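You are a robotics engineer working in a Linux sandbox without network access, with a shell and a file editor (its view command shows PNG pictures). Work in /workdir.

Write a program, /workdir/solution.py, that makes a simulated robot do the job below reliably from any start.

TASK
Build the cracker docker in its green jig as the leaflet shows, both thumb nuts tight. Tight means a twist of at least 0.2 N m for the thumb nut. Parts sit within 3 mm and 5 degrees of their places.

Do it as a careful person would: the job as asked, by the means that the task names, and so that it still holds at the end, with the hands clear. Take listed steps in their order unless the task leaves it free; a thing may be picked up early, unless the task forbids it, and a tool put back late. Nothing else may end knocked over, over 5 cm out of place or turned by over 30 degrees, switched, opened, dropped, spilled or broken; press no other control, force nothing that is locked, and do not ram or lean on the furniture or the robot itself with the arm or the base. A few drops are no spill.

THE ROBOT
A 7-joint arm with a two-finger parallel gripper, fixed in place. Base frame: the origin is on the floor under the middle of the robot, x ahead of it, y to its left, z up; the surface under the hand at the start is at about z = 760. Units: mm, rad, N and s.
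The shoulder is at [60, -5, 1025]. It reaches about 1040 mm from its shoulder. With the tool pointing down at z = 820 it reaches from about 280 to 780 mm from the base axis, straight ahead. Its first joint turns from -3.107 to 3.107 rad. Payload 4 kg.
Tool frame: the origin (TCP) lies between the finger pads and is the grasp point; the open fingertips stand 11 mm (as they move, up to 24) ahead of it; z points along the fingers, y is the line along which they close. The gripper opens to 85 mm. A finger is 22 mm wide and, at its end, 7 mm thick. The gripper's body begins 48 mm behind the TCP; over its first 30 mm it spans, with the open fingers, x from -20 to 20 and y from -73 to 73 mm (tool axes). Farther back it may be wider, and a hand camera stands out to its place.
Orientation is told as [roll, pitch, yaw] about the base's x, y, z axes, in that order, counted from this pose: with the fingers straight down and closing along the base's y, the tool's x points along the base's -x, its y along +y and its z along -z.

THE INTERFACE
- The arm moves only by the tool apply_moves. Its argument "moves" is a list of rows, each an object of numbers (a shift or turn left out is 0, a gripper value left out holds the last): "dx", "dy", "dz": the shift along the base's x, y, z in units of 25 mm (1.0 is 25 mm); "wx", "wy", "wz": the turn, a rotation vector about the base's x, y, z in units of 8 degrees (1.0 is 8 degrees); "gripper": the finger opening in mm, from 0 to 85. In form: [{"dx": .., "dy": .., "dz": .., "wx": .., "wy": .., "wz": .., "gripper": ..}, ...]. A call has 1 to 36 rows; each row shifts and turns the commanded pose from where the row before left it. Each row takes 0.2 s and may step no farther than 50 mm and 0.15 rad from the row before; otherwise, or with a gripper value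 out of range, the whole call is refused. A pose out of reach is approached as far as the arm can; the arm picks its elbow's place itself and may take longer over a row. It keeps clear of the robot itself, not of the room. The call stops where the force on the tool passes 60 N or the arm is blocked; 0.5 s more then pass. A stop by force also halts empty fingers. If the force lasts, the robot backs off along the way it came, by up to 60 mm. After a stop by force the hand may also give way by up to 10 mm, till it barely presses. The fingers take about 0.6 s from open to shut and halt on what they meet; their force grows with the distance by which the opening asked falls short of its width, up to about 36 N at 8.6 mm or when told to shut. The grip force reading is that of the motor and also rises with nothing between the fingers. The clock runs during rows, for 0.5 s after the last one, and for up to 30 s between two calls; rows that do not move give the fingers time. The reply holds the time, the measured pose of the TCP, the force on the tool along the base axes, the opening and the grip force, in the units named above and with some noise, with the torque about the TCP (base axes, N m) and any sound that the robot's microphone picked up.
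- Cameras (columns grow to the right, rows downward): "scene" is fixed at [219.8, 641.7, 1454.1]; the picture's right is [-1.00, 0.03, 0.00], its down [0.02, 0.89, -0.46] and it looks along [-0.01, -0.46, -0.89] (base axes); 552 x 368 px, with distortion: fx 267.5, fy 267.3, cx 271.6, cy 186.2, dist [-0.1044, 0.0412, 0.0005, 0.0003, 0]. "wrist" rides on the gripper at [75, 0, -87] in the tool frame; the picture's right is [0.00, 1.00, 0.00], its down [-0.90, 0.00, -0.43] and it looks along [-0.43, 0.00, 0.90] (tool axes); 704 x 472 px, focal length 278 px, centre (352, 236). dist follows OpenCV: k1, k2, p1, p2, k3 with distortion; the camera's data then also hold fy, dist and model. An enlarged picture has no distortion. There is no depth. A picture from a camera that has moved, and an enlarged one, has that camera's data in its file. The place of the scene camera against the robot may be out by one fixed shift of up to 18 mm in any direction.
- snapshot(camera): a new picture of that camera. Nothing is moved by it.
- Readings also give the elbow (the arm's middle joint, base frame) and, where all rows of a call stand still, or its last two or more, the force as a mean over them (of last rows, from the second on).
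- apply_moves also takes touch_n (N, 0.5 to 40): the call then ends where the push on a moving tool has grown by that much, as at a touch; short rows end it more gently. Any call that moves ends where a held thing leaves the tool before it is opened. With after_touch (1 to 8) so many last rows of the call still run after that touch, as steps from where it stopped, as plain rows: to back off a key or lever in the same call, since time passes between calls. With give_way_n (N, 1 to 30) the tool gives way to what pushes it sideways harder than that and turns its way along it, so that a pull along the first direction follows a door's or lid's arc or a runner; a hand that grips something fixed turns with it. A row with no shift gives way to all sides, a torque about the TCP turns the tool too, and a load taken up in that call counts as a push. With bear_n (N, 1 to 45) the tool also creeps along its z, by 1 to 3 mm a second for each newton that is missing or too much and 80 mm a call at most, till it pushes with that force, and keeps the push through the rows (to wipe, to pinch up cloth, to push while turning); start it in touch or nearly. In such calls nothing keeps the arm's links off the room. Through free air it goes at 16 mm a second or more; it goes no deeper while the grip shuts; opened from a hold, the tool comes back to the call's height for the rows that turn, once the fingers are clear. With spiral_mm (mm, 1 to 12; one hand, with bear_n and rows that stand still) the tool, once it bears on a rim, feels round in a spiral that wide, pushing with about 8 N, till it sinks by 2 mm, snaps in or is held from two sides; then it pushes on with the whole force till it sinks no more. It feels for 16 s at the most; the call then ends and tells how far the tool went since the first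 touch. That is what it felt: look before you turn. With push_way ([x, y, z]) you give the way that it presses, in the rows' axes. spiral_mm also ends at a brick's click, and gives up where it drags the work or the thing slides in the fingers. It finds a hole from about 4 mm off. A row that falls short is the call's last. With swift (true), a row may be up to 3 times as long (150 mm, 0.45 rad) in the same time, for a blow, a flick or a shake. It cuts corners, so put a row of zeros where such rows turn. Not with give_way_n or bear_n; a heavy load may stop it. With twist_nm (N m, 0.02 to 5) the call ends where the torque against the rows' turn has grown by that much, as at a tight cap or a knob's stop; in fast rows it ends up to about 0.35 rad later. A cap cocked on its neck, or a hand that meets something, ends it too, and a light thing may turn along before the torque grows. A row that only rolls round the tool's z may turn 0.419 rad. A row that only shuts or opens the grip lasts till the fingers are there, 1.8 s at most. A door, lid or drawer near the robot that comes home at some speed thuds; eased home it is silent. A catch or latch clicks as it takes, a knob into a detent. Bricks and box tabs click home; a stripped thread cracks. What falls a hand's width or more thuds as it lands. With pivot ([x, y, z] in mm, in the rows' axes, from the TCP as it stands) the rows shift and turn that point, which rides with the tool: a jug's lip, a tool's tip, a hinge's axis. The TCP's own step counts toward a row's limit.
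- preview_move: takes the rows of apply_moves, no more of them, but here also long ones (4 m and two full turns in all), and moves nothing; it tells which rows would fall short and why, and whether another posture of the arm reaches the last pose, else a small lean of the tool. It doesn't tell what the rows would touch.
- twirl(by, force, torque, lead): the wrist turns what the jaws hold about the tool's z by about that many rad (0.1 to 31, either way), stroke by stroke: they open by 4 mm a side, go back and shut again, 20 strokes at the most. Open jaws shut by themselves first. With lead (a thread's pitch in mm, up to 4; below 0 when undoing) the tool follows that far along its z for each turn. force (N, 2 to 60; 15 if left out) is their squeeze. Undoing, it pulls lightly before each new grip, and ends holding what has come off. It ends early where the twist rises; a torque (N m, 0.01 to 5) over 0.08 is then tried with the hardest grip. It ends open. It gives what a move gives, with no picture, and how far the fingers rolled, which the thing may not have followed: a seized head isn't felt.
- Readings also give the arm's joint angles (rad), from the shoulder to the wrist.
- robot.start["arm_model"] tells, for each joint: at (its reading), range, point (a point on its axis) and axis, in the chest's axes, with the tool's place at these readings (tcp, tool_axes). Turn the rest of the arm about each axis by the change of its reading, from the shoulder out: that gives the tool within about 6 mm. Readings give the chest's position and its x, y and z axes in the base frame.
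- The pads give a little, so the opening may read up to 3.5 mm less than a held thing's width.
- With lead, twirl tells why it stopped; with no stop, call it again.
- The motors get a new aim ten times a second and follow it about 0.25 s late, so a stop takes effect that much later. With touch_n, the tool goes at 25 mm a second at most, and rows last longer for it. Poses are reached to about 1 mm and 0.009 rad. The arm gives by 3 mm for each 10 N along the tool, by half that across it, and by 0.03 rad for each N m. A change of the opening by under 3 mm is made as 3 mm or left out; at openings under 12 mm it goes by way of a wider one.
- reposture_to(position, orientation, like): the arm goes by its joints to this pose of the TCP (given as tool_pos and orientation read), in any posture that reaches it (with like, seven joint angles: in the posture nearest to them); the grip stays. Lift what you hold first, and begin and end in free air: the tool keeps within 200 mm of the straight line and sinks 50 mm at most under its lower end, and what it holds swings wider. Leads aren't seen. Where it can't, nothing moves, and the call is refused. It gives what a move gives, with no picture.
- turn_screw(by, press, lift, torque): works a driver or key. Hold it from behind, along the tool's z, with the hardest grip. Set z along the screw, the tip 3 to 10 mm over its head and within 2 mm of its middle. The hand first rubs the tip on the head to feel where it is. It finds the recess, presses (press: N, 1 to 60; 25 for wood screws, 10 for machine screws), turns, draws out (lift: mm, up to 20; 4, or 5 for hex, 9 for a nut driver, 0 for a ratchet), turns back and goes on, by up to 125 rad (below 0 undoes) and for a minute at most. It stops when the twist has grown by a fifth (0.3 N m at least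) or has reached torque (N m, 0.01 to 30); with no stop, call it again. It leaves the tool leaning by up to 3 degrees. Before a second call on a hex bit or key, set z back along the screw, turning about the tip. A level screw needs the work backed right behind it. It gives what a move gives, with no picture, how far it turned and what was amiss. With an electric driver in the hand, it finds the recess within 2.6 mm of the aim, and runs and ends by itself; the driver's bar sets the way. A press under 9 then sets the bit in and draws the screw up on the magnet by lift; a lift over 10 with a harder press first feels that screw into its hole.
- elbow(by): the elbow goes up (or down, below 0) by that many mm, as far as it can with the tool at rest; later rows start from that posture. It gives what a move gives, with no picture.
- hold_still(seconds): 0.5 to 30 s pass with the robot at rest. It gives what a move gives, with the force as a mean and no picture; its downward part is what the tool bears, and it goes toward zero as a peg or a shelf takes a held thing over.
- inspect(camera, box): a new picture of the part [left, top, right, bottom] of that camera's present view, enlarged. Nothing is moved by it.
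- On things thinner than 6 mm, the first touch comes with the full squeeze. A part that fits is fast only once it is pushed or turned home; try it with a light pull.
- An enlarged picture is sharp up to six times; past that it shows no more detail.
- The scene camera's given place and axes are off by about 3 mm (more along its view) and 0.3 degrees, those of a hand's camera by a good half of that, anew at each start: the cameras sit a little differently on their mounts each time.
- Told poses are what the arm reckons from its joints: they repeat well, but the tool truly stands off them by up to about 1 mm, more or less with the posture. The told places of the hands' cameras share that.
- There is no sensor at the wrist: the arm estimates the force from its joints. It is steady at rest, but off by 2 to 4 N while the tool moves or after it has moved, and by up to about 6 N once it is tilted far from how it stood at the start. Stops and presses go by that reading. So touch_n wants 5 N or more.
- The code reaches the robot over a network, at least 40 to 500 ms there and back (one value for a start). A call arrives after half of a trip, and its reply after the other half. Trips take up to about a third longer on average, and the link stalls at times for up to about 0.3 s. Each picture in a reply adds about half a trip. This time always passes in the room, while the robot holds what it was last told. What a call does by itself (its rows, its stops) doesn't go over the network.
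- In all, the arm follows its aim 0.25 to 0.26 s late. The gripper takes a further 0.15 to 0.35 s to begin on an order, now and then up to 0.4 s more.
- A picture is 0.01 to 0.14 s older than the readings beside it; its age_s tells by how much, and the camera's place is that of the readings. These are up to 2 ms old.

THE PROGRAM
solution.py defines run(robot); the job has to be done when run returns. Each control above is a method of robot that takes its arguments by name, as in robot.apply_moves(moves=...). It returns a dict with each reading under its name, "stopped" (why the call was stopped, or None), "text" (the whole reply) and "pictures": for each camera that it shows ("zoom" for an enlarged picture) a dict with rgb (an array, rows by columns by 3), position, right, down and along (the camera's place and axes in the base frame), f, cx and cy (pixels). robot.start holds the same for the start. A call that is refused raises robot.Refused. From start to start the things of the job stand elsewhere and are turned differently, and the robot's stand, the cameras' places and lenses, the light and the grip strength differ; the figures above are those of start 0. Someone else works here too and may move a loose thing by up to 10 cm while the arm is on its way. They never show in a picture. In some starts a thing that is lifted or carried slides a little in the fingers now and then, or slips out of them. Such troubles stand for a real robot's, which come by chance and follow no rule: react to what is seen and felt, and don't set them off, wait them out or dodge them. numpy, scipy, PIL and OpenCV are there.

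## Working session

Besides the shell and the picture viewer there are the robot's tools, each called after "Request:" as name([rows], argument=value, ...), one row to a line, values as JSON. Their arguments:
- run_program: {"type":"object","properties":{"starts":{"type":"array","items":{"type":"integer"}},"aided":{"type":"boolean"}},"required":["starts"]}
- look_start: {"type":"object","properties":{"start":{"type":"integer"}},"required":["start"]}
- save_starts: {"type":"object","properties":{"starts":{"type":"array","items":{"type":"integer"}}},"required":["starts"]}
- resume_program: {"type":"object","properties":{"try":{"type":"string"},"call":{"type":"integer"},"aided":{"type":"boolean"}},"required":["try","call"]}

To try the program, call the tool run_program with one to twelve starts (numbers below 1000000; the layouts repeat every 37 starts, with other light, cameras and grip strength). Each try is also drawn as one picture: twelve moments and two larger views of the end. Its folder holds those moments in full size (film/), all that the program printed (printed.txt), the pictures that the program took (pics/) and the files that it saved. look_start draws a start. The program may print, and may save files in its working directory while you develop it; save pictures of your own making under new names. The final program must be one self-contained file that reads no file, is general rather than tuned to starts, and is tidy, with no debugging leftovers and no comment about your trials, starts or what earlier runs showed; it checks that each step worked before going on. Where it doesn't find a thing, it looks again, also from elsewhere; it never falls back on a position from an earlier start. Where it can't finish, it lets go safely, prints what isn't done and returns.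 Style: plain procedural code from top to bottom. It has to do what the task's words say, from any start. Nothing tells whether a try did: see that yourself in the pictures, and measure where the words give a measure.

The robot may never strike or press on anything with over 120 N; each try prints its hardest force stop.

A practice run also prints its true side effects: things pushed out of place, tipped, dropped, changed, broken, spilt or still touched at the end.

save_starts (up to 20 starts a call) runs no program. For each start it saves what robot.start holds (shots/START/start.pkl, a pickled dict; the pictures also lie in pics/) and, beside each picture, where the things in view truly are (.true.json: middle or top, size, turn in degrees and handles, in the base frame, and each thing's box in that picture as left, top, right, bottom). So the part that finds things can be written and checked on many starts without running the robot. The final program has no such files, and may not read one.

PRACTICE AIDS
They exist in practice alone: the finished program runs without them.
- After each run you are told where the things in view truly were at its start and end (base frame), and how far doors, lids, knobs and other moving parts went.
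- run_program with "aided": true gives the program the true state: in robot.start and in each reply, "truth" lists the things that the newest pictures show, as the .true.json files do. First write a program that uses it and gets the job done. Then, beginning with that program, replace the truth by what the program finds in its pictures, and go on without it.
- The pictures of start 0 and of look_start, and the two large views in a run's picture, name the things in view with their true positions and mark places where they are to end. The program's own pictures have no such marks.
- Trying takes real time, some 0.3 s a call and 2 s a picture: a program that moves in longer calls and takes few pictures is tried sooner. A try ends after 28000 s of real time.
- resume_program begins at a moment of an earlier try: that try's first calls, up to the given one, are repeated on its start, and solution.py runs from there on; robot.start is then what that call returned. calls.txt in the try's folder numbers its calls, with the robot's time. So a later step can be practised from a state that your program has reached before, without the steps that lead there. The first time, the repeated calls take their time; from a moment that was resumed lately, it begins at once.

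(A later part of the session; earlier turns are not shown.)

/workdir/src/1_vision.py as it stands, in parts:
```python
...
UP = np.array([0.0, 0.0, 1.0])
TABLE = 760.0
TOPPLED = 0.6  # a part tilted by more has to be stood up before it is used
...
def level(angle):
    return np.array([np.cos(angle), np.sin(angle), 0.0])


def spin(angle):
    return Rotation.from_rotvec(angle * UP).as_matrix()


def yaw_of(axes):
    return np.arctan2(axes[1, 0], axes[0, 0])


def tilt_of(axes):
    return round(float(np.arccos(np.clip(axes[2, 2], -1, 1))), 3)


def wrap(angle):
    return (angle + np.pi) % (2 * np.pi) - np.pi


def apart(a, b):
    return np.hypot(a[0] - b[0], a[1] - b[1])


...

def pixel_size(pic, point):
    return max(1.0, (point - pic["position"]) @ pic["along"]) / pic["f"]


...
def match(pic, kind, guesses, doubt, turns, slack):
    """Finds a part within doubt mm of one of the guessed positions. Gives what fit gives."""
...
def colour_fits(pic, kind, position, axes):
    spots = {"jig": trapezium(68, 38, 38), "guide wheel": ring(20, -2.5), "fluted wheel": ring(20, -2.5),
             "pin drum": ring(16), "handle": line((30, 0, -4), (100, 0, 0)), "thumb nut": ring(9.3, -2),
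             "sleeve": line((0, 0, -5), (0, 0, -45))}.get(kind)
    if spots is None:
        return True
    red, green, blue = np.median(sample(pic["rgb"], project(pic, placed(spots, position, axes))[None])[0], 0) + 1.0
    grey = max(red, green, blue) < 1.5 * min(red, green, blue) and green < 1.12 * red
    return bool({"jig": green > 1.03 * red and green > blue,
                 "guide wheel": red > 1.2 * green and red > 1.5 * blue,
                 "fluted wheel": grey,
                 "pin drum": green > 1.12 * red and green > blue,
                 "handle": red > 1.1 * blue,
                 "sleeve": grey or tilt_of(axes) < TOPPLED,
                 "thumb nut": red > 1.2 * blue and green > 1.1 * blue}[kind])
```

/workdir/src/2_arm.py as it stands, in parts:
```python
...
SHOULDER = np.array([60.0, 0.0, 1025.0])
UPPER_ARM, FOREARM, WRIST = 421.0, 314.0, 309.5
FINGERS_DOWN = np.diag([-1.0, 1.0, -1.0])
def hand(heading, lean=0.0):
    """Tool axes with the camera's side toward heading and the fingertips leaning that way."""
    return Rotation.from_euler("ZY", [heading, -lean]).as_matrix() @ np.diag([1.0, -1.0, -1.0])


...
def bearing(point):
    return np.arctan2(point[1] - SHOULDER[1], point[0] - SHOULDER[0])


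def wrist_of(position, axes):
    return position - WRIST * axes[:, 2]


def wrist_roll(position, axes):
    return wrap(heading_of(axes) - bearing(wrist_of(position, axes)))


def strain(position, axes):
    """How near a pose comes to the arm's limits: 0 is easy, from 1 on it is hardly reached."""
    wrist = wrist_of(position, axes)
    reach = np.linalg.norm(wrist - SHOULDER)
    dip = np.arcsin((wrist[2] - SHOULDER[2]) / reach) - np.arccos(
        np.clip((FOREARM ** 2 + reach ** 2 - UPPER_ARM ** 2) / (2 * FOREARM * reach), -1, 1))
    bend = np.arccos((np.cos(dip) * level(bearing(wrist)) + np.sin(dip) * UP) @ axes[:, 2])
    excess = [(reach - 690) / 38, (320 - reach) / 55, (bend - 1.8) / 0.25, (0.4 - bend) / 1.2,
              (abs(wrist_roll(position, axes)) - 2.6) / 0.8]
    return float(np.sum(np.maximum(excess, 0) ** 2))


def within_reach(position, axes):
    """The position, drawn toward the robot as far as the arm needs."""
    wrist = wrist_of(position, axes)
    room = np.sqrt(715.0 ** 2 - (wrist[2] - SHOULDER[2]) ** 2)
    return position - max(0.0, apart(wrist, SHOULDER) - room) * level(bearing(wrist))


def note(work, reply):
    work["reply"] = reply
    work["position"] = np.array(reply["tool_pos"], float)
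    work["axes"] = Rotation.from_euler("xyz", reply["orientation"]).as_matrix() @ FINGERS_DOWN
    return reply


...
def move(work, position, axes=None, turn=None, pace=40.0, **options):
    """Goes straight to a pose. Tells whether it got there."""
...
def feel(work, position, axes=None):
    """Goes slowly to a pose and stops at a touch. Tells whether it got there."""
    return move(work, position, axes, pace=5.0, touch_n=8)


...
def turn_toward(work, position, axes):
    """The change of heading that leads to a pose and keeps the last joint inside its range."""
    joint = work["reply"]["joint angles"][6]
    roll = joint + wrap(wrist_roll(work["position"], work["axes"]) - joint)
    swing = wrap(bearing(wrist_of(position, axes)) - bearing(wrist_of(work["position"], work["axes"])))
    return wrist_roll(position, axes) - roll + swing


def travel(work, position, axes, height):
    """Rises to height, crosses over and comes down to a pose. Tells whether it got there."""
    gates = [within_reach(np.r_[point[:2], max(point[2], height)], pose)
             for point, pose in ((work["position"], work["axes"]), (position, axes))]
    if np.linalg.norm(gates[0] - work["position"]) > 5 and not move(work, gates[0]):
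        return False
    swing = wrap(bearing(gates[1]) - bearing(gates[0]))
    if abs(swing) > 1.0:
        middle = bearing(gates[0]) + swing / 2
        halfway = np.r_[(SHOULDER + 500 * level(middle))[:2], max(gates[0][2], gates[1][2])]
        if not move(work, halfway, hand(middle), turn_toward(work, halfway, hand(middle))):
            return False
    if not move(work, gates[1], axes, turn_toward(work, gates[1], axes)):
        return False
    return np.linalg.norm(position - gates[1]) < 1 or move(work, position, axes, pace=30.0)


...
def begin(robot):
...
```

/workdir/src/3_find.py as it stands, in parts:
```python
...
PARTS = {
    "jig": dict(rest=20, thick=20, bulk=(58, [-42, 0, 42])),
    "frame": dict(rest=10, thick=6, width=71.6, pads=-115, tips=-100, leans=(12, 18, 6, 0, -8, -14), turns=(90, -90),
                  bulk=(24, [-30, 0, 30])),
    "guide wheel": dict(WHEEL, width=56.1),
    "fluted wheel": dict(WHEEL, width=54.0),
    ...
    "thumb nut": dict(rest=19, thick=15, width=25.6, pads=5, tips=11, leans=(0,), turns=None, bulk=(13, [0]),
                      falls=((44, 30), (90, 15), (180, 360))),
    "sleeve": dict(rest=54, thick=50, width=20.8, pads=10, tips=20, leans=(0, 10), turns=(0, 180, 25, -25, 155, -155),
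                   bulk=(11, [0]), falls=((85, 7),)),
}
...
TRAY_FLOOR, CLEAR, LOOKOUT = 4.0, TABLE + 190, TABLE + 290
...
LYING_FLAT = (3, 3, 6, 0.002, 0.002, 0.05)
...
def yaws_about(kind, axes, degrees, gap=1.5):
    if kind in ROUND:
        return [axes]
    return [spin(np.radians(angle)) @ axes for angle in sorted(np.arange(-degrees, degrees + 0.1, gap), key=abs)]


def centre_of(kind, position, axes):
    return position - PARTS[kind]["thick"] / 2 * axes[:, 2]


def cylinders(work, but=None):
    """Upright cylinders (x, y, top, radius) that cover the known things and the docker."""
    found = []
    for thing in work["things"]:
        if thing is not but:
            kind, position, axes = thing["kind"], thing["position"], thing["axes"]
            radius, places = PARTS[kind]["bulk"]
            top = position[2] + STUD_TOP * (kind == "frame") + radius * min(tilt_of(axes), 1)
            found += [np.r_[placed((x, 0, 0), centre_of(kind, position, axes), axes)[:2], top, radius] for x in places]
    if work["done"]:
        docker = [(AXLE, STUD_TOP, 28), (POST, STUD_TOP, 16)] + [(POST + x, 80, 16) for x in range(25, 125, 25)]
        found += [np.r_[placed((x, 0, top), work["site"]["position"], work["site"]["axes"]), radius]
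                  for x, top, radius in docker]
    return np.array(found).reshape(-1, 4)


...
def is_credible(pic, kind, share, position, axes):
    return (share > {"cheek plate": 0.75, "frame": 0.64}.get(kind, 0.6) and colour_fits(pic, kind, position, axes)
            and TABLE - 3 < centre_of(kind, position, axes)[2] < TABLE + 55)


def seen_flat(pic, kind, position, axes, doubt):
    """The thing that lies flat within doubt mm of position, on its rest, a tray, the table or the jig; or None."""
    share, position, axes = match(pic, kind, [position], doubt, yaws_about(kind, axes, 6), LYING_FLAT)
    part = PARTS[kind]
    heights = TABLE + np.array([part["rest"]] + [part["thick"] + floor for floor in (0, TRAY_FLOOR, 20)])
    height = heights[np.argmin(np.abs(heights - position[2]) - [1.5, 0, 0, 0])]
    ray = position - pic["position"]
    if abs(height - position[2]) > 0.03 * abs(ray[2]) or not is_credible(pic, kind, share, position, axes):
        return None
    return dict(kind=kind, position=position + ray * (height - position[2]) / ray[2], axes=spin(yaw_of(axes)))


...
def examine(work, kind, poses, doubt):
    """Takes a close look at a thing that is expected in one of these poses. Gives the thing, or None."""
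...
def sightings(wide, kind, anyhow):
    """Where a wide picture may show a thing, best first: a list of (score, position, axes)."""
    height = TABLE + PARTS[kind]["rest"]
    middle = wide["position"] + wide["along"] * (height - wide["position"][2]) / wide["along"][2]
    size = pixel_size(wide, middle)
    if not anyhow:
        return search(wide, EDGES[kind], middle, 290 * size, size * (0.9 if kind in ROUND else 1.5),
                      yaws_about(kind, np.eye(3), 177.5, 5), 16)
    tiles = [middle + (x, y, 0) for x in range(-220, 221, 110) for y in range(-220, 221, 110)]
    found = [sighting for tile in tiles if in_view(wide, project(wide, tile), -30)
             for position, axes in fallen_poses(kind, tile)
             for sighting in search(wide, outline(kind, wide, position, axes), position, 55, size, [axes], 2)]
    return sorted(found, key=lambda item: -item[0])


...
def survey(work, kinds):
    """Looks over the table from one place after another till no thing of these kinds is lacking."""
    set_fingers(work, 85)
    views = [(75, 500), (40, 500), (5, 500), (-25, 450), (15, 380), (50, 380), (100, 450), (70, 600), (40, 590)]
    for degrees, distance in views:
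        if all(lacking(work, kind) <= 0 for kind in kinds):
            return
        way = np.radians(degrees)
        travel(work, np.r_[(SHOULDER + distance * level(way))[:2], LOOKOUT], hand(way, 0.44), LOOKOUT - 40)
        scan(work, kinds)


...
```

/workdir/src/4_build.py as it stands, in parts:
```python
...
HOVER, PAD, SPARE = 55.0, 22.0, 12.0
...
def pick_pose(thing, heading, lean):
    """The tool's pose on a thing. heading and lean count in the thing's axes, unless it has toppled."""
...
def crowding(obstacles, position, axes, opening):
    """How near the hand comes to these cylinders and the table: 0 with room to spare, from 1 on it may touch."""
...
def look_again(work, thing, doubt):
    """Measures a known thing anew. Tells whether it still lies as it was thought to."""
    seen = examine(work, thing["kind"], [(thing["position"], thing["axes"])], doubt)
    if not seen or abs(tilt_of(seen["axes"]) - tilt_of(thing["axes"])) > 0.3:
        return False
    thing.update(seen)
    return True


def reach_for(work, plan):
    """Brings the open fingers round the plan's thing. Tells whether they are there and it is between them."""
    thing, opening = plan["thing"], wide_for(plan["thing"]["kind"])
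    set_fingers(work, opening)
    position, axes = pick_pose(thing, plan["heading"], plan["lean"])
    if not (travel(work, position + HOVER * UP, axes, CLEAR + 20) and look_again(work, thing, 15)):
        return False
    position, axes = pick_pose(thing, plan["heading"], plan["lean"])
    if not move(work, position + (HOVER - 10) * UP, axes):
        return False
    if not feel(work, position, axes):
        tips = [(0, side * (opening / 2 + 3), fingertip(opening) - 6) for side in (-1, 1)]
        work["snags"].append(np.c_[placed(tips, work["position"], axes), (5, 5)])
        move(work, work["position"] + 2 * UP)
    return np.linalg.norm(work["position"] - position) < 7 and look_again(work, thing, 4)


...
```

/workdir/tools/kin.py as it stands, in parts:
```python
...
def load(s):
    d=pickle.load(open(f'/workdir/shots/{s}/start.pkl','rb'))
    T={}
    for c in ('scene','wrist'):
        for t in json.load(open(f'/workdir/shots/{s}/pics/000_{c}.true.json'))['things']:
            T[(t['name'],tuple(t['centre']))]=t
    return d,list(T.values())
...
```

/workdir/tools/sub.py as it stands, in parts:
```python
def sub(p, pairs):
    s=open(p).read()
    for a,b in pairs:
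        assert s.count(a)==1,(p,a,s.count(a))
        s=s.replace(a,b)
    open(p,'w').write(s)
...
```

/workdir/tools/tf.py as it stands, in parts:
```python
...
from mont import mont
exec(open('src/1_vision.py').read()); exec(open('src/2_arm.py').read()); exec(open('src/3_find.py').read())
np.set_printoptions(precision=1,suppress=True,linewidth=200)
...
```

```bash
cd /workdir && cat tools/sub.py && grep -c "" runs/020_start24/calls.txt && sed -n 100,104p runs/020_start24/calls.txt | cut -c1-200; python - <<'E'
import sys; sys.path.insert(0,'tools')
from sub import sub
sub('src/1_vision.py',[
('''"thumb nut": red > 1.2 * blue and green > 1.1 * blue}[kind])''','''"thumb nut": red > 1.2 * blue and green > 1.1 * blue or red > 250}[kind])'''),
('''def pixel_size(pic, point):''','''def at_height(pic, point, height):
    """The point at that height which the camera sees in the same direction."""
    ray = point - pic["position"]
    return point + ray * (height - point[2]) / ray[2]


def pixel_size(pic, point):'''),
])
sub('src/3_find.py',[
('falls=((44, 30), (90, 15), (180, 360))','falls=((44, 30), (90, 15), (140, 40), (180, 360))'),
('falls=((85, 7),))','falls=((77, 9), (88, 7)))'),
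('''    return (share > {"cheek plate": 0.75, "frame": 0.64}.get(kind, 0.6) and colour_fits(pic, kind, position, axes)
            and TABLE - 3 < centre_of(kind, position, axes)[2] < TABLE + 55)
''','''    least = {"cheek plate": 0.75, "frame": 0.64, "sleeve": 0.77 if tilt_of(axes) > TOPPLED else 0.6}.get(kind, 0.6)
    return (share > least and colour_fits(pic, kind, position, axes)
            and TABLE - 3 < centre_of(kind, position, axes)[2] < TABLE + 55)
'''),
('''    share, position, axes = match(pic, kind, [position], doubt, yaws_about(kind, axes, 6), LYING_FLAT)
    part = PARTS[kind]
    heights = TABLE + np.array([part["rest"]] + [part["thick"] + floor for floor in (0, TRAY_FLOOR, 20)])
    height = heights[np.argmin(np.abs(heights - position[2]) - [1.5, 0, 0, 0])]
    ray = position - pic["position"]
    if abs(height - position[2]) > 0.03 * abs(ray[2]) or not is_credible(pic, kind, share, position, axes):
        return None
    return dict(kind=kind, position=position + ray * (height - position[2]) / ray[2], axes=spin(yaw_of(axes)))
''','''    rest, floors = TABLE + PARTS[kind]["rest"], () if kind == "jig" else (0, TRAY_FLOOR, 20)
    heights = {rest} | {TABLE + floor + PARTS[kind]["thick"] for floor in floors}
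    guesses = [position] + [at_height(pic, position, height) for height in heights if 1 < abs(height - position[2]) < 9]
    share, position, axes = match(pic, kind, guesses, doubt, yaws_about(kind, axes, 6), LYING_FLAT)
    height = min(heights, key=lambda height: abs(height - position[2]) - 1.5 * (height == rest))
    if abs(height - position[2]) > 1 + 0.03 * (pic["position"][2] - height):
        return None
    thing = dict(kind=kind, position=at_height(pic, position, height), axes=spin(yaw_of(axes)))
    return thing if is_credible(pic, kind, share, position, axes) else None
'''),
('''    height = TABLE + PARTS[kind]["rest"]
    middle = wide["position"] + wide["along"] * (height - wide["position"][2]) / wide["along"][2]
''','''    middle = at_height(wide, wide["position"] + wide["along"], TABLE + PARTS[kind]["rest"])
'''),
])
sub('src/2_arm.py',[
('''    dip = np.arcsin((wrist[2] - SHOULDER[2]) / reach) - np.arccos(
        np.clip((FOREARM ** 2 + reach ** 2 - UPPER_ARM ** 2) / (2 * FOREARM * reach), -1, 1))
    bend = np.arccos((np.cos(dip) * level(bearing(wrist)) + np.sin(dip) * UP) @ axes[:, 2])
    excess = [(reach - 690) / 38, (320 - reach) / 55, (bend - 1.8) / 0.25, (0.4 - bend) / 1.2,
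              (abs(wrist_roll(position, axes)) - 2.6) / 0.8]
''','''    dip = np.arcsin((wrist[2] - SHOULDER[2]) / reach) - np.arccos(
        np.clip((FOREARM ** 2 + reach ** 2 - UPPER_ARM ** 2) / (2 * FOREARM * reach), -1, 1))
    forearm = np.cos(dip) * level(bearing(wrist)) + np.sin(dip) * UP
    elbow_out = apart(wrist, SHOULDER) - FOREARM * np.cos(dip)
    sideways = level(bearing(wrist) + np.pi / 2)
    bend = np.arccos(forearm @ axes[:, 2])
    twist = np.arctan2(sideways @ axes[:, 2], np.cross(sideways, forearm) @ axes[:, 2])
    excess = [(reach - 690) / 38, (320 - reach) / 55, (120 - elbow_out) / 120, (bend - 1.8) / 0.25, (0.4 - bend) / 1.2,
              abs(twist) - 1.5, (abs(wrist_roll(position, axes)) - 2.6) / 0.8]
'''),
('''def travel(work, position, axes, height):
    """Rises to height, crosses over and comes down to a pose. Tells whether it got there."""
    gates = [within_reach(np.r_[point[:2], max(point[2], height)], pose)
             for point, pose in ((work["position"], work["axes"]), (position, axes))]
    if np.linalg.norm(gates[0] - work["position"]) > 5 and not move(work, gates[0]):
        return False
    swing = wrap(bearing(gates[1]) - bearing(gates[0]))
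    if abs(swing) > 1.0:
        middle = bearing(gates[0]) + swing / 2
        halfway = np.r_[(SHOULDER + 500 * level(middle))[:2], max(gates[0][2], gates[1][2])]
        if not move(work, halfway, hand(middle), turn_toward(work, halfway, hand(middle))):
            return False
    if not move(work, gates[1], axes, turn_toward(work, gates[1], axes)):
        return False
    return np.linalg.norm(position - gates[1]) < 1 or move(work, position, axes, pace=30.0)
''','''def around(way, distance, height):
    return np.r_[(SHOULDER + distance * level(way))[:2], height]


def over(position, axes, height):
    return within_reach(np.r_[position[:2], max(position[2], height)], axes)


def is_tangled(work):
    joints = work["reply"]["joint angles"]
    return joints[1] < 0 or abs(joints[2]) > 2 or abs(joints[4]) > 2 or joints[5] < 0


def untangle(work):
    """Rises high and takes the plain posture: elbow up, hand hanging straight down."""
    move(work, over(work["position"], work["axes"], TABLE + 330))
    way = float(bearing(work["position"]))
    orientation = Rotation.from_matrix(hand(way) @ FINGERS_DOWN).as_euler("xyz")
    note(work, work["robot"].reposture_to(position=around(way, 480, TABLE + 330).tolist(),
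                                          orientation=orientation.tolist(), like=[way, 0.5, 0.0, 1.0, 0.0, 1.6, 0.0]))


def cross(work, position, axes):
    """Goes to a pose in free air, by way of a point between where it has to swing far."""
    swing = wrap(bearing(position) - bearing(work["position"]))
    middle = bearing(position) - swing / 2
    poses = [(around(middle, 500, max(position[2], work["position"][2])), hand(middle))] * (abs(swing) > 1)
    return all(move(work, *pose, turn_toward(work, *pose)) for pose in poses + [(position, axes)])


def travel(work, position, axes, height, gently=False):
    """Rises to height, crosses over and comes down to a pose. Tells whether it got there."""
    start, gate = over(work["position"], work["axes"], height), over(position, axes, height)
    risen = np.linalg.norm(start - work["position"]) < 5 or move(work, start)
    if not (risen and not is_tangled(work) and cross(work, gate, axes)):
        if work["reply"]["stopped"]:
            return False
        untangle(work)
        if not cross(work, gate, axes):
            return False
    if gently:
        return feel(work, position, axes)
    return np.linalg.norm(position - gate) < 1 or move(work, position, axes, pace=30.0)
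'''),
])
sub('src/3_find.py',[
('''travel(work, np.r_[(SHOULDER + distance * level(way))[:2], LOOKOUT], hand(way, 0.44), LOOKOUT - 40)''','''travel(work, around(way, distance, LOOKOUT), hand(way, 0.44), LOOKOUT - 40)'''),
])
sub('src/4_build.py',[
('''    seen = examine(work, thing["kind"], [(thing["position"], thing["axes"])], doubt)
    if not seen or abs(tilt_of(seen["axes"]) - tilt_of(thing["axes"])) > 0.3:
        return False
    thing.update(seen)
''','''    kind, position, axes = thing["kind"], thing["position"], thing["axes"]
    turned = [Rotation.from_rotvec(0.17 * way).as_matrix() @ axes for way in np.vstack([np.eye(3), -np.eye(3)])]
    poses = [(position, axes)] + [(centre_of(kind, position, axes) - centre_of(kind, 0, other), other)
                                  for other in turned if tilt_of(axes) > TOPPLED]
    seen = examine(work, kind, poses, doubt)
    if not seen or abs(tilt_of(seen["axes"]) - tilt_of(axes)) > 0.35:
        return False
    thing.update(seen)
'''),
('''    if not (travel(work, position + HOVER * UP, axes, CLEAR + 20) and look_again(work, thing, 15)):
        return False
    position, axes = pick_pose(thing, plan["heading"], plan["lean"])
    if not move(work, position + (HOVER - 10) * UP, axes):
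        return False
''','''    crowded = crowding(cylinders(work), position + (HOVER - 10) * UP, axes, opening + 20) > 0
    if not (travel(work, position + HOVER * UP, axes, CLEAR + 20, crowded) and look_again(work, thing, 15)):
        return False
    position, axes = pick_pose(thing, plan["heading"], plan["lean"])
    if not (feel if crowded else move)(work, position + (HOVER - 10) * UP, axes):
        return False
'''),
('''    return np.linalg.norm(work["position"] - position) < 7 and look_again(work, thing, 4)
''','''    near_enough = 13 if tilt_of(thing["axes"]) > TOPPLED else 7
    return np.linalg.norm(work["position"] - position) < near_enough and look_again(work, thing, 4)
'''),
])
E
cat > /tmp/t1.py <<'E'
import numpy as np,re,glob
exec(open('src/1_vision.py').read()); exec(open('src/2_arm.py').read())
np.set_printoptions(precision=2,suppress=True)
# posture check of the model: neutral pose
for z in (1050,1090):
  for d in (440,480):
    p=around(0,d,z); w=wrist_of(p,hand(0)); r=np.linalg.norm(w-SHOULDER)
    a=np.arccos((UPPER_ARM**2+r*r-FOREARM**2)/(2*UPPER_ARM*r)); el=np.arcsin((w[2]-SHOULDER[2])/r)
    q2=np.pi/2-el-a; q4=np.pi-np.arccos((UPPER_ARM**2+FOREARM**2-r*r)/(2*UPPER_ARM*FOREARM))
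    print(z,d,q2,q4,np.pi-q2-q4,strain(p,hand(0)))
for lean in (-.56,0,.5,1.0):
  for roll in (0,.8,1.57,2.3,3.1):
    print(lean,roll,[round(strain(around(0,d,800),hand(roll,lean)),2) for d in (350,400,450,500,550,600,700,800)])
E
python /tmp/t1.py
```

```text
def sub(p, pairs):
    s=open(p).read()
    for a,b in pairs:
        assert s.count(a)==1,(p,a,s.count(a))
        s=s.replace(a,b)
    open(p,'w').write(s)
def between(p, a, b, new):
    s=open(p).read(); i=s.index(a); j=s.index(b,i) if b else len(s)
    open(p,'w').write(s[:i]+new+s[j:])
620
100 161.7 s apply_moves
101 162.0 s inspect
102 162.5 s inspect
103 165.4 s apply_moves
104 167.0 s apply_moves
1050 440 0.3209259283531328 1.4584017598188332 1.362264965417827 0.0
1050 480 0.4159387472988635 1.3167241791936308 1.408929727097299 0.0
1090 440 0.30680796424889134 1.3495715954425098 1.4852130938983918 0.0
1090 480 0.4059270368254746 1.2040135671451901 1.5316520496191286 0.0
-0.56 0 [0.0, 0.0, 0.0, 0.0, 0.65, 6.23, 23.49, 54.6]
-0.56 0.8 [0.0, 0.0, 0.0, 0.0, 0.0, 0.96, 13.39, 38.45]
-0.56 1.57 [0.0, 0.0, 0.0, 0.0, 0.0, 0.0, 0.63, 11.29]
-0.56 2.3 [0.77, 0.0, 0.0, 0.0, 0.0, 0.0, 0.0, 0.1]
-0.56 3.1 [8.45, 4.99, 3.1, 2.69, 2.51, 1.67, 0.4, 0.37]
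0 0 [0.0, 0.0, 0.0, 0.0, 0.0, 0.0, 0.16, 9.07]
0 0.8 [0.0, 0.0, 0.0, 0.0, 0.0, 0.0, 0.16, 9.07]
0 1.57 [0.0, 0.0, 0.0, 0.0, 0.0, 0.0, 0.16, 9.07]
0 2.3 [0.0, 0.0, 0.0, 0.0, 0.0, 0.0, 0.16, 9.07]
0 3.1 [0.39, 0.39, 0.39, 0.39, 0.39, 0.39, 0.55, 9.46]
0.5 0 [6.92, 4.05, 2.78, 2.74, 2.78, 0.08, 0.01, 0.0]
0.5 0.8 [0.77, 0.0, 0.0, 0.0, 0.0, 0.0, 0.0, 0.18]
0.5 1.57 [0.0, 0.0, 0.0, 0.0, 0.0, 0.0, 0.5, 10.8]
0.5 2.3 [0.0, 0.0, 0.0, 0.0, 0.0, 0.25, 10.25, 33.13]
0.5 3.1 [0.41, 0.41, 0.41, 0.41, 0.47, 4.65, 19.73, 48.64]
1.0 0 [43.76, 12.92, 7.6, 4.48, 2.9, 2.69, 2.69, 2.69]
1.0 0.8 [1.3, 0.29, 0.06, 0.06, 0.05, 0.03, 0.0, 0.0]
1.0 1.57 [0.0, 0.0, 0.0, 0.0, 0.0, 0.0, 2.41, 16.23]
1.0 2.3 [0.0, 0.0, 0.02, 0.84, 6.49, 12.1, 33.2, 67.63]
1.0 3.1 [0.42, 0.83, 3.36, 11.77, 18.6, 28.86, 59.71, 104.35]
```

```bash
cd /workdir && for s in 21 29 34; do echo == $s; grep -n "move failed" runs/020_start$s/log.txt | cut -c1-170 | sed -n '1p;2p;$p'; tail -2 runs/020_start$s/calls.txt; done; python - <<'E'
import sys; sys.path.insert(0,'tools')
from sub import sub
sub('src/2_arm.py',[
('''    note(work, work["robot"].reposture_to(position=around(way, 480, TABLE + 330).tolist(),
                                          orientation=orientation.tolist(), like=[way, 0.5, 0.0, 1.0, 0.0, 1.6, 0.0]))
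''','''    note(work, work["robot"].reposture_to(position=around(way, 480, TABLE + 330).tolist(),
                                          orientation=orientation.tolist(), like=[way, 0.4, 0.0, 1.2, 0.0, 1.5, 0.0]))
'''),
])
E
for s in 21 29 34; do t=$(grep "move failed" runs/020_start$s/log.txt | head -1 | awk '{print $1}'); echo $s $t; awk -v t=$t '$2>=t-1 && $2<=t+6' runs/020_start$s/calls.txt; done
```

```text
== 21
186: 572.7   move failed [237.9 484.8 968.8] err [-253.9  164.2   -0. ] [1.698, 0.492, 0.054, 1.791, 2.36, -0.117, -2.32] F [-1.0, 0.4, -0.4]
189: 575.2   move failed [237.9 484.8 968.8] err [-254.4  164.1   -1.3] [1.693, 0.496, 0.047, 1.792, 2.358, -0.113, -2.316] F [-1.3, 0.1, 0.2]
216: 598.0   move failed [237.9 484.8 968.8] err [-253.2  164.1   -1.6] [1.684, 0.496, 0.038, 1.792, 2.372, -0.11, -2.327] F [-0.6, -0.3, 0.6]
356 619.0 s apply_moves
357 621.0 s apply_moves
== 29
158: 537.8   move failed [244.  339.7 948. ] err [-1.4 -0.1 11. ] [-1.34, -0.183, -2.569, 2.105, 0.421, 0.658, -1.302] F [0.6, 0.7, -0.1]
163: 542.8   move failed [244.  339.6 888.9] err [-1.2  0.4 71.3] [-1.333, -0.182, -2.56, 2.101, 0.417, 0.661, -1.297] F [0.6, 1.4, -0.7]
312: 751.8   move failed [244.3 339.9 889. ] err [-1.2  0.5 74.3] [-1.361, -0.178, -2.594, 2.084, 0.415, 0.689, -1.297] F [0.4, 1.6, -1.3]
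402 783.7 s apply_moves
403 785.9 s apply_moves
== 34
178: 511.9   move failed [533.5 229.4 970. ] err [-0.1 -1.1 -6.3] [0.661, 0.939, 0.183, 0.766, 0.157, 1.871, -2.501] F [-0.9, -1.4, -1.6]
211: 626.9   move failed [560.8 178.  970. ] err [ -2.4  -1.  -10.6] [-0.173, 0.635, -0.82, 1.478, 0.482, 1.091, -0.017] F [0.0, 0.2, -1.0]
523:1953.7   move failed [ 605.   118.9 1020. ] err [  0.1   0.  -34.6] [-0.251, 1.326, -2.044, 1.208, -1.6, -2.056, 3.061] F [1.5, 1.0, -0.2]
880 1952.6 s apply_moves
881 1953.7 s apply_moves
21 572.7
327 572.7 s apply_moves
328 574.5 s apply_moves
329 575.2 s apply_moves
330 577.0 s apply_moves
331 577.8 s apply_moves
29 537.8
267 537.8 s apply_moves
268 539.8 s apply_moves
269 540.1 s inspect
270 541.5 s apply_moves
271 542.8 s apply_moves
34 511.9
274 511.9 s apply_moves
275 513.6 s apply_moves
276 513.9 s snapshot
277 517.0 s inspect
```

```bash
cd /workdir && cat src/1_vision.py src/2_arm.py > solution.py && cat >> solution.py <<'E'

def run(robot):
    work = begin(robot); M = robot.start["arm_model"]; print(str(M)[:300])
    J = M["joints"]
    def fk(q):
        p = np.array(M["tcp"], float); A = np.array(M["tool_axes"], float).T
        for j, a in list(zip(J, q))[::-1]:
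            R = Rotation.from_rotvec(np.array(j["axis"]) * (a - j["at"])).as_matrix()
            p = j["point"] + R @ (p - j["point"]); A = R @ A
        return p + robot.start["chest position"], A
    print(fk(robot.start["joint angles"]), work["position"], work["axes"])
    for q in ([1.698, 0.42, 0.054, 1.6, 2.36, -0.117, -2.32], [-1.34, -0.183, -2.569, 2.0, 0.421, 0.658, -1.302], [-0.251, 1.326, -2.044, 1.208, -1.6, -2.056, 3.0]):
        p, A = fk(q)
        try:
            r = note(work, robot.reposture_to(position=p.tolist(), orientation=Rotation.from_matrix(A @ FINGERS_DOWN).as_euler("xyz").tolist(), like=q))
        except robot.Refused as e:
            print("refused", e); continue
        print("tangled", p.round(), r["joint angles"], is_tangled(work))
        try:
            ok = travel(work, around(0.5, 500, 1000), hand(0.9, 0.4), 1000)
        except robot.Refused as e:
            print("refused2", e); ok = None
        print("after", ok, work["reply"]["joint angles"], work["reply"]["t"])
E
python -c "
import pickle;s=pickle.load(open('shots/0/start.pkl','rb'));print(s['arm_model'].keys(), str(s['arm_model'])[:400])"
```

```text
dict_keys(['at', 'range', 'point', 'axis', 'slides', 'tcp', 'tool_axes']) {'at': [-0.08308, 0.54629, -0.68731, 1.38492, 0.34523, 1.33448, 2.52759], 'range': [[-3.05433, 3.05433], [-2.19911, 2.19911], [-3.05433, 3.05433], [0.03491, 2.53073], [-3.05433, 3.05433], [-2.04204, 2.04204], [-3.05433, 3.05433]], 'point': [[60.0, 0.0, -128.4], [59.6, -5.4, 0.0], [167.9, -20.8, 179.8], [273.8, -24.6, 361.6], [436.3, 97.2, 314.4], [520.3, 156.6, 289.3], [519.8, 156.6, 121.9]], 'axi
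```

Request:
run_program(starts=[21], aided=true)

```text
start 21: the program crashed; ended at 0 s after 0 calls; force stops 0; side effects: none; picture: runs/021_start21/film.png
truly, at the start (base frame, mm): docker jig middle [325.0, 453.0, 770.0], turned -45.0 degrees; docker frame middle [503.0, 352.0, 839.0], turned -46.0 degrees; guide wheel middle [-51.0, 698.0, 778.0], turned -44.0 degrees; pin drum middle [8.0, 641.0, 774.0], turned -44.0 degrees; fluted wheel middle [67.0, 584.0, 778.0], turned -44.0 degrees; pin drum middle [126.0, 527.0, 774.0], turned -44.0 degrees; fluted wheel middle [81.0, 716.0, 778.0], turned -44.0 degrees; pin drum middle [22.0, 773.0, 774.0], turned -44.0 degrees; fluted wheel middle [427.0, 309.0, 778.0], turned -46.0 degrees; pin drum middle [140.0, 659.0, 774.0], turned -44.0 degrees; guide wheel middle [199.0, 602.0, 778.0], turned -44.0 degrees; spacer sleeve middle [362.0, 260.0, 789.0], turned -46.0 degrees; spacer sleeve middle [407.0, 213.0, 789.0], turned -46.0 degrees; docker handle middle [529.0, 202.0, 779.0], turned -46.0 degrees; cheek plate middle [614.0, 237.0, 776.0], turned -46.0 degrees; thumb nut middle [459.0, 160.0, 771.0], turned -46.0 degrees
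truly, at the end (base frame, mm): docker jig middle [325.0, 453.0, 770.0], turned -45.0 degrees; docker frame middle [503.0, 352.0, 839.0], turned -46.0 degrees; guide wheel middle [-51.0, 698.0, 778.0], turned -44.0 degrees; pin drum middle [8.0, 641.0, 774.0], turned -44.0 degrees; fluted wheel middle [67.0, 584.0, 778.0], turned -44.0 degrees; pin drum middle [126.0, 527.0, 774.0], turned -44.0 degrees; fluted wheel middle [81.0, 716.0, 778.0], turned -44.0 degrees; pin drum middle [22.0, 773.0, 774.0], turned -44.0 degrees; fluted wheel middle [427.0, 309.0, 778.0], turned -46.0 degrees; pin drum middle [140.0, 659.0, 774.0], turned -44.0 degrees; guide wheel middle [199.0, 602.0, 778.0], turned -44.0 degrees; spacer sleeve middle [362.0, 260.0, 789.0], turned -46.0 degrees; spacer sleeve middle [407.0, 213.0, 789.0], turned -46.0 degrees; docker handle middle [529.0, 202.0, 779.0], turned -46.0 degrees; cheek plate middle [614.0, 237.0, 776.0], turned -46.0 degrees; thumb nut middle [459.0, 160.0, 771.0], turned -46.0 degrees
{'at': [0.29775, 0.46286, -0.38851, 1.17112, 0.17, 1.53816, 2.48675], 'range': [[-3.05433, 3.05433], [-2.19911, 2.19911], [-3.05433, 3.05433], [0.03491, 2.53073], [-3.05433, 3.05433], [-2.04204, 2.04204], [-3.05433, 3.05433]], 'point': [[60.0, 0.0, -128.4], [61.6, -5.1, 0.0], [153.2, 16.3, 188.2], [
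Traceback (most recent call last):
  File "solution.py", line 466, in run
    J = M["joints"]
        ~^^^^^^^^^^
KeyError: 'joints'
```

```bash
cd /workdir && python - <<'E'
s=open('solution.py').read()
s=s.replace('J = M["joints"]','J = [dict(at=a, axis=x, point=np.array(p)) for a, x, p in zip(M["at"], M["axis"], M["point"])]').replace('; print(str(M)[:300])','')
open('solution.py','w').write(s)
import pickle,numpy as np
st=pickle.load(open('shots/0/start.pkl','rb')); print(st['arm_model']['tool_axes'], st['arm_model']['tcp'], [k for k in st])
E
```

```text
[[-1.0, 0.0004, 0.0026], [0.0004, 1.0, -0.0008], [-0.0026, -0.0008, -1.0]] [519.4, 156.5, -20.2] ['stopped', 'text', 't', 'tool_pos', 'orientation', 'contact_force', 'moment', 'opening', 'grasp_force', 'joint angles', 'elbow', 'chest position', 'chest axes', 'pictures', 'arm_model']
```

Request:
run_program(starts=[21], aided=true)

```text
start 21: the program crashed; ended at 42 s after 6 calls; force stops 0; side effects: none; picture: runs/022_start21/film.png
truly, at the start (base frame, mm): docker jig middle [325.0, 453.0, 770.0], turned -45.0 degrees; docker frame middle [503.0, 352.0, 839.0], turned -46.0 degrees; guide wheel middle [-51.0, 698.0, 778.0], turned -44.0 degrees; pin drum middle [8.0, 641.0, 774.0], turned -44.0 degrees; fluted wheel middle [67.0, 584.0, 778.0], turned -44.0 degrees; pin drum middle [126.0, 527.0, 774.0], turned -44.0 degrees; fluted wheel middle [81.0, 716.0, 778.0], turned -44.0 degrees; pin drum middle [22.0, 773.0, 774.0], turned -44.0 degrees; fluted wheel middle [427.0, 309.0, 778.0], turned -46.0 degrees; pin drum middle [140.0, 659.0, 774.0], turned -44.0 degrees; guide wheel middle [199.0, 602.0, 778.0], turned -44.0 degrees; spacer sleeve middle [362.0, 260.0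, 789.0], turned -46.0 degrees; spacer sleeve middle [407.0, 213.0, 789.0], turned -46.0 degrees; docker handle middle [529.0, 202.0, 779.0], turned -46.0 degrees; cheek plate middle [614.0, 237.0, 776.0], turned -46.0 degrees; thumb nut middle [459.0, 160.0, 771.0], turned -46.0 degrees
truly, at the end (base frame, mm): docker jig middle [325.0, 453.0, 770.0], turned -45.0 degrees; docker frame middle [503.0, 352.0, 839.0], turned -46.0 degrees; guide wheel middle [-51.0, 698.0, 778.0], turned -44.0 degrees; pin drum middle [8.0, 641.0, 774.0], turned -44.0 degrees; fluted wheel middle [67.0, 584.0, 778.0], turned -44.0 degrees; pin drum middle [126.0, 527.0, 774.0], turned -44.0 degrees; fluted wheel middle [81.0, 716.0, 778.0], turned -44.0 degrees; pin drum middle [22.0, 773.0, 774.0], turned -44.0 degrees; fluted wheel middle [427.0, 309.0, 778.0], turned -46.0 degrees; pin drum middle [140.0, 659.0, 774.0], turned -44.0 degrees; guide wheel middle [199.0, 602.0, 778.0], turned -44.0 degrees; spacer sleeve middle [362.0, 260.0, 789.0], turned -46.0 degrees; spacer sleeve middle [407.0, 213.0, 789.0], turned -46.0 degrees; docker handle middle [529.0, 202.0, 779.0], turned -46.0 degrees; cheek plate middle [614.0, 237.0, 776.0], turned -46.0 degrees; thumb nut middle [459.0, 160.0, 771.0], turned -46.0 degrees
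(array([ 484.12242702,  245.97410423, 1083.59760957]), array([[-9.99999702e-01, -5.85155589e-04, -5.86028377e-04],
       [-5.85875741e-04,  9.99999123e-01,  1.22951981e-03],
       [ 5.85278397e-04,  1.22986279e-03, -9.99999077e-01]])) [ 484.3  245.7 1083.7] [[-1.  0.  0.]
 [ 0.  1.  0.]
 [ 0.  0. -1.]]
refused it found no way there; nothing moved
refused it found no way there; nothing moved
tangled [605. 119. 986.] [-0.295, 1.25, -1.904, 1.215, -1.728, -1.939, 3.011] True
Traceback (most recent call last):
  File "solution.py", line 482, in run
    ok = travel(work, around(0.5, 500, 1000), hand(0.9, 0.4), 1000)
  File "solution.py", line 419, in travel
    if not cross(work, gate, axes):
           ~~~~~^^^^^^^^^^^^^^^^^^
  File "solution.py", line 407, in cross
    poses = [(around(middle, 500, max(position[2], work["position"][2])), hand(middle))] * (abs(swing) > 1)
            ~~~~~~~~~~~~~~~~~~~~~~~~~~~~~~~~~~~~~~~~~~~~~~~~~~~~~~~~~~~~~~~~~~~~~~~~~~~~~^~~~~~~~~~~~~~~~~~
TypeError: can't multiply sequence by non-int of type 'numpy.bool'
```

```bash
cd /workdir && python - <<'E'
import sys; sys.path.insert(0,'tools')
from sub import sub
sub('src/2_arm.py',[
('''    poses = [(around(middle, 500, max(position[2], work["position"][2])), hand(middle))] * (abs(swing) > 1)
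    return all(move(work, *pose, turn_toward(work, *pose)) for pose in poses + [(position, axes)])
''','''    poses = [(around(middle, 500, max(position[2], work["position"][2])), hand(middle)), (position, axes)]
    return all(move(work, *pose, turn_toward(work, *pose)) for pose in (poses if abs(swing) > 1 else poses[1:]))
'''),
])
E
cat src/1_vision.py src/2_arm.py > solution.py && cat >> solution.py <<'E'

def run(robot):
    work = {"robot": robot}
    note(work, robot.apply_moves(moves=[{"dz": 0.0}]))
    print("before", work["position"], work["reply"]["joint angles"], is_tangled(work))
    try:
        ok = travel(work, around(0.5, 500, 1000), hand(0.9, 0.4), 1000)
    except robot.Refused as e:
        print("refused2", e); ok = None
    print("after", ok, work["position"], work["reply"]["joint angles"], work["reply"]["t"])
E
```

```text
(no output)
```

Request:
resume_program(try="020_start29", call=272, aided=true)

```text
start 29: the program ran to its end; ended at 552 s after 4 calls; force stops 0; side effects: dk fluted6 is still touched; picture: runs/023_start29/film.png
truly, at the start (base frame, mm): docker jig middle [271.0, 359.0, 770.0], turned 34.0 degrees; docker frame middle [464.0, 319.0, 839.0], turned -45.0 degrees; guide wheel middle [-51.0, 617.0, 778.0], turned -45.0 degrees; pin drum middle [7.0, 559.0, 774.0], turned -45.0 degrees; fluted wheel middle [64.0, 501.0, 778.0], turned -45.0 degrees; pin drum middle [122.0, 442.0, 774.0], turned -45.0 degrees; fluted wheel middle [81.0, 632.0, 778.0], turned -45.0 degrees; pin drum middle [23.0, 690.0, 774.0], turned -45.0 degrees; fluted wheel middle [389.0, 275.0, 778.0], turned -45.0 degrees; pin drum middle [138.0, 574.0, 774.0], turned -45.0 degrees; guide wheel middle [196.0, 515.0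, 778.0], turned -45.0 degrees; spacer sleeve middle [325.0, 225.0, 789.0], turned -45.0 degrees; spacer sleeve middle [371.0, 179.0, 789.0], turned -45.0 degrees; docker handle middle [494.0, 170.0, 779.0], turned -45.0 degrees; cheek plate middle [578.0, 207.0, 776.0], turned -45.0 degrees; thumb nut middle [424.0, 126.0, 771.0], turned -45.0 degrees
truly, at the end (base frame, mm): docker jig middle [271.0, 359.0, 770.0], turned 34.0 degrees; docker frame middle [269.0, 358.0, 849.0], turned 35.0 degrees; guide wheel middle [248.0, 342.0, 785.0], turned -117.0 degrees; pin drum middle [248.0, 342.0, 829.0], turned -107.0 degrees; fluted wheel middle [247.0, 342.0, 844.0], turned 84.0 degrees; pin drum middle [247.0, 342.0, 859.0], turned -75.0 degrees; fluted wheel middle [248.0, 342.0, 814.0], turned -99.0 degrees; pin drum middle [17.0, 695.0, 774.0], turned -41.0 degrees; fluted wheel middle [247.0, 342.0, 1076.0], turned 142.0 degrees; pin drum middle [248.0, 342.0, 800.0], turned -92.0 degrees; guide wheel middle [196.0, 515.0, 778.0], turned -45.0 degrees; spacer sleeve middle [325.0, 225.0, 789.0], turned -45.0 degrees; spacer sleeve middle [371.0, 179.0, 789.0], turned -45.0 degrees; docker handle middle [494.0, 170.0, 779.0], turned -45.0 degrees; cheek plate middle [578.0, 207.0, 776.0], turned -45.0 degrees; thumb nut middle [424.0, 126.0, 771.0], turned -45.0 degrees
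before [243.1 340.  952.3] [-1.604, -0.171, -2.869, 2.124, 0.525, 0.66, -1.41] True
refused2 it found no way there; nothing moved
after None [ 243.2  339.9 1089.9] [-1.251, -0.014, -2.548, 1.801, 0.4, 1.107, -1.183] 551.5
```

Request:
resume_program(try="020_start21", call=329, aided=true)

```text
start 21: the program ran to its end; ended at 578 s after 2 calls; force stops 0; side effects: dk guide0 is still touched; picture: runs/024_start21/film.png
truly, at the start (base frame, mm): docker jig middle [325.0, 453.0, 770.0], turned -45.0 degrees; docker frame middle [503.0, 352.0, 839.0], turned -46.0 degrees; guide wheel middle [-51.0, 698.0, 778.0], turned -44.0 degrees; pin drum middle [8.0, 641.0, 774.0], turned -44.0 degrees; fluted wheel middle [67.0, 584.0, 778.0], turned -44.0 degrees; pin drum middle [126.0, 527.0, 774.0], turned -44.0 degrees; fluted wheel middle [81.0, 716.0, 778.0], turned -44.0 degrees; pin drum middle [22.0, 773.0, 774.0], turned -44.0 degrees; fluted wheel middle [427.0, 309.0, 778.0], turned -46.0 degrees; pin drum middle [140.0, 659.0, 774.0], turned -44.0 degrees; guide wheel middle [199.0, 602.0, 778.0], turned -44.0 degrees; spacer sleeve middle [362.0, 260.0, 789.0], turned -46.0 degrees; spacer sleeve middle [407.0, 213.0, 789.0], turned -46.0 degrees; docker handle middle [529.0, 202.0, 779.0], turned -46.0 degrees; cheek plate middle [614.0, 237.0, 776.0], turned -46.0 degrees; thumb nut middle [459.0, 160.0, 771.0], turned -46.0 degrees
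truly, at the end (base frame, mm): docker jig middle [325.0, 453.0, 770.0], turned -45.0 degrees; docker frame middle [323.0, 454.0, 849.0], turned -45.0 degrees; guide wheel middle [-18.0, 658.0, 975.0], turned -61.0 degrees; pin drum middle [304.0, 473.0, 829.0], turned 136.0 degrees; fluted wheel middle [304.0, 473.0, 844.0], turned 141.0 degrees; pin drum middle [304.0, 473.0, 859.0], turned 148.0 degrees; fluted wheel middle [304.0, 473.0, 814.0], turned -156.0 degrees; pin drum middle [304.0, 473.0, 800.0], turned 176.0 degrees; fluted wheel middle [304.0, 473.0, 874.0], turned -152.0 degrees; pin drum middle [304.0, 473.0, 889.0], turned -80.0 degrees; guide wheel middle [304.0, 473.0, 785.0], turned -123.0 degrees; spacer sleeve middle [362.0, 260.0, 789.0], turned -46.0 degrees; spacer sleeve middle [407.0, 213.0, 789.0], turned -46.0 degrees; docker handle middle [529.0, 202.0, 779.0], turned -46.0 degrees; cheek plate middle [614.0, 237.0, 776.0], turned -46.0 degrees; thumb nut middle [459.0, 160.0, 771.0], turned -46.0 degrees
before [-16.3 649.  967.3] [1.693, 0.496, 0.047, 1.792, 2.358, -0.113, -2.316] True
after False [-16.5 649.1 986.8] [1.681, 0.466, 0.03, 1.766, 2.665, -0.152, -2.623] 578.0
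```

```bash
cd /workdir && cat src/1_vision.py src/2_arm.py > solution.py && python - <<'E' >> solution.py
import pickle
print("M =", pickle.load(open('shots/0/start.pkl','rb'))['arm_model'])
E
cat >> solution.py <<'E'
def fk(q):
    p = np.array(M["tcp"], float); A = np.array(M["tool_axes"], float).T
    for at, axis, point, a in list(zip(M["at"], M["axis"], M["point"], q))[::-1]:
        R = Rotation.from_rotvec(np.array(axis) * (a - at)).as_matrix()
        p = point + R @ (p - point); A = R @ A
    return p + [0, 0, 1025], A
def run(robot):
    work = {"robot": robot}
    note(work, robot.apply_moves(moves=[{"dz": 0.0}]))
    print("before", work["position"], work["reply"]["joint angles"], is_tangled(work))
    ok = move(work, over(work["position"], work["axes"], TABLE + 330))
    print(ok, work["reply"]["stopped"], work["position"], work["reply"]["joint angles"])
    q0 = np.array(work["reply"]["joint angles"]); way = bearing(work["position"]); q1 = np.array([way, .4, 0, 1.2, 0, 1.5, 0])
    print([fk(q0 + s * (q1 - q0))[0].round().tolist() for s in np.linspace(0, 1, 7)])
    def go(q, like=True):
        p, A = fk(q)
        try:
            r = note(work, robot.reposture_to(position=p.tolist(), orientation=Rotation.from_matrix(A @ FINGERS_DOWN).as_euler("xyz").tolist(), **(dict(like=list(map(float, q))) if like else {})))
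            print("ok", p.round(), q.round(2), r["joint angles"], r["stopped"]); return True
        except robot.Refused as e:
            print("refused", p.round(), q.round(2), e)
    if not go(q1):
        for s in np.linspace(0, 1, 5)[1:]: go(q0 + s * (q1 - q0))
E
```

```text
(no output)
```

Request:
resume_program(try="020_start29", call=272, aided=true)

```text
start 29: the program ran to its end; ended at 561 s after 7 calls; force stops 0; side effects: dk fluted6 is still touched; picture: runs/025_start29/film.png
truly, at the start (base frame, mm): docker jig middle [271.0, 359.0, 770.0], turned 34.0 degrees; docker frame middle [464.0, 319.0, 839.0], turned -45.0 degrees; guide wheel middle [-51.0, 617.0, 778.0], turned -45.0 degrees; pin drum middle [7.0, 559.0, 774.0], turned -45.0 degrees; fluted wheel middle [64.0, 501.0, 778.0], turned -45.0 degrees; pin drum middle [122.0, 442.0, 774.0], turned -45.0 degrees; fluted wheel middle [81.0, 632.0, 778.0], turned -45.0 degrees; pin drum middle [23.0, 690.0, 774.0], turned -45.0 degrees; fluted wheel middle [389.0, 275.0, 778.0], turned -45.0 degrees; pin drum middle [138.0, 574.0, 774.0], turned -45.0 degrees; guide wheel middle [196.0, 515.0, 778.0], turned -45.0 degrees; spacer sleeve middle [325.0, 225.0, 789.0], turned -45.0 degrees; spacer sleeve middle [371.0, 179.0, 789.0], turned -45.0 degrees; docker handle middle [494.0, 170.0, 779.0], turned -45.0 degrees; cheek plate middle [578.0, 207.0, 776.0], turned -45.0 degrees; thumb nut middle [424.0, 126.0, 771.0], turned -45.0 degrees
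truly, at the end (base frame, mm): docker jig middle [271.0, 359.0, 770.0], turned 34.0 degrees; docker frame middle [269.0, 358.0, 849.0], turned 35.0 degrees; guide wheel middle [248.0, 342.0, 785.0], turned -117.0 degrees; pin drum middle [248.0, 342.0, 829.0], turned -107.0 degrees; fluted wheel middle [247.0, 342.0, 844.0], turned 84.0 degrees; pin drum middle [247.0, 342.0, 859.0], turned -75.0 degrees; fluted wheel middle [248.0, 342.0, 814.0], turned -99.0 degrees; pin drum middle [17.0, 695.0, 774.0], turned -41.0 degrees; fluted wheel middle [291.0, 433.0, 1079.0], turned -173.0 degrees; pin drum middle [248.0, 342.0, 800.0], turned -92.0 degrees; guide wheel middle [196.0, 515.0, 778.0], turned -45.0 degrees; spacer sleeve middle [325.0, 225.0, 789.0], turned -45.0 degrees; spacer sleeve middle [371.0, 179.0, 789.0], turned -45.0 degrees; docker handle middle [494.0, 170.0, 779.0], turned -45.0 degrees; cheek plate middle [578.0, 207.0, 776.0], turned -45.0 degrees; thumb nut middle [424.0, 126.0, 771.0], turned -45.0 degrees
before [243.1 340.  952.3] [-1.604, -0.171, -2.869, 2.124, 0.525, 0.66, -1.41] True
True None [ 242.8  339.9 1090.4] [-1.306, -0.012, -2.604, 1.801, 0.401, 1.108, -1.185]
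[[243.0, 340.0, 1091.0], [251.0, 341.0, 1131.0], [266.0, 343.0, 1151.0], [284.0, 353.0, 1149.0], [297.0, 374.0, 1131.0], [301.0, 401.0, 1108.0], [291.0, 433.0, 1094.0]]
refused [ 291.  433. 1094.] [1.08 0.4  0.   1.2  0.   1.5  0.  ] it found no way there; nothing moved
ok [ 258.  341. 1143.] [-0.71  0.09 -1.95  1.65  0.3   1.21 -0.89] [-0.668, 0.099, -1.922, 1.651, 0.311, 1.208, -0.902] None
ok [ 284.  353. 1149.] [-0.11  0.19 -1.3   1.5   0.2   1.3  -0.59] [-0.087, 0.175, -1.253, 1.501, 0.176, 1.3, -0.574] None
ok [ 301.  387. 1119.] [ 0.48  0.3  -0.65  1.35  0.1   1.4  -0.3 ] [0.485, 0.291, -0.637, 1.356, 0.089, 1.395, -0.29] None
ok [ 291.  433. 1094.] [1.08 0.4  0.   1.2  0.   1.5  0.  ] [1.059, 0.401, -0.028, 1.199, 0.012, 1.501, -0.012] None
```

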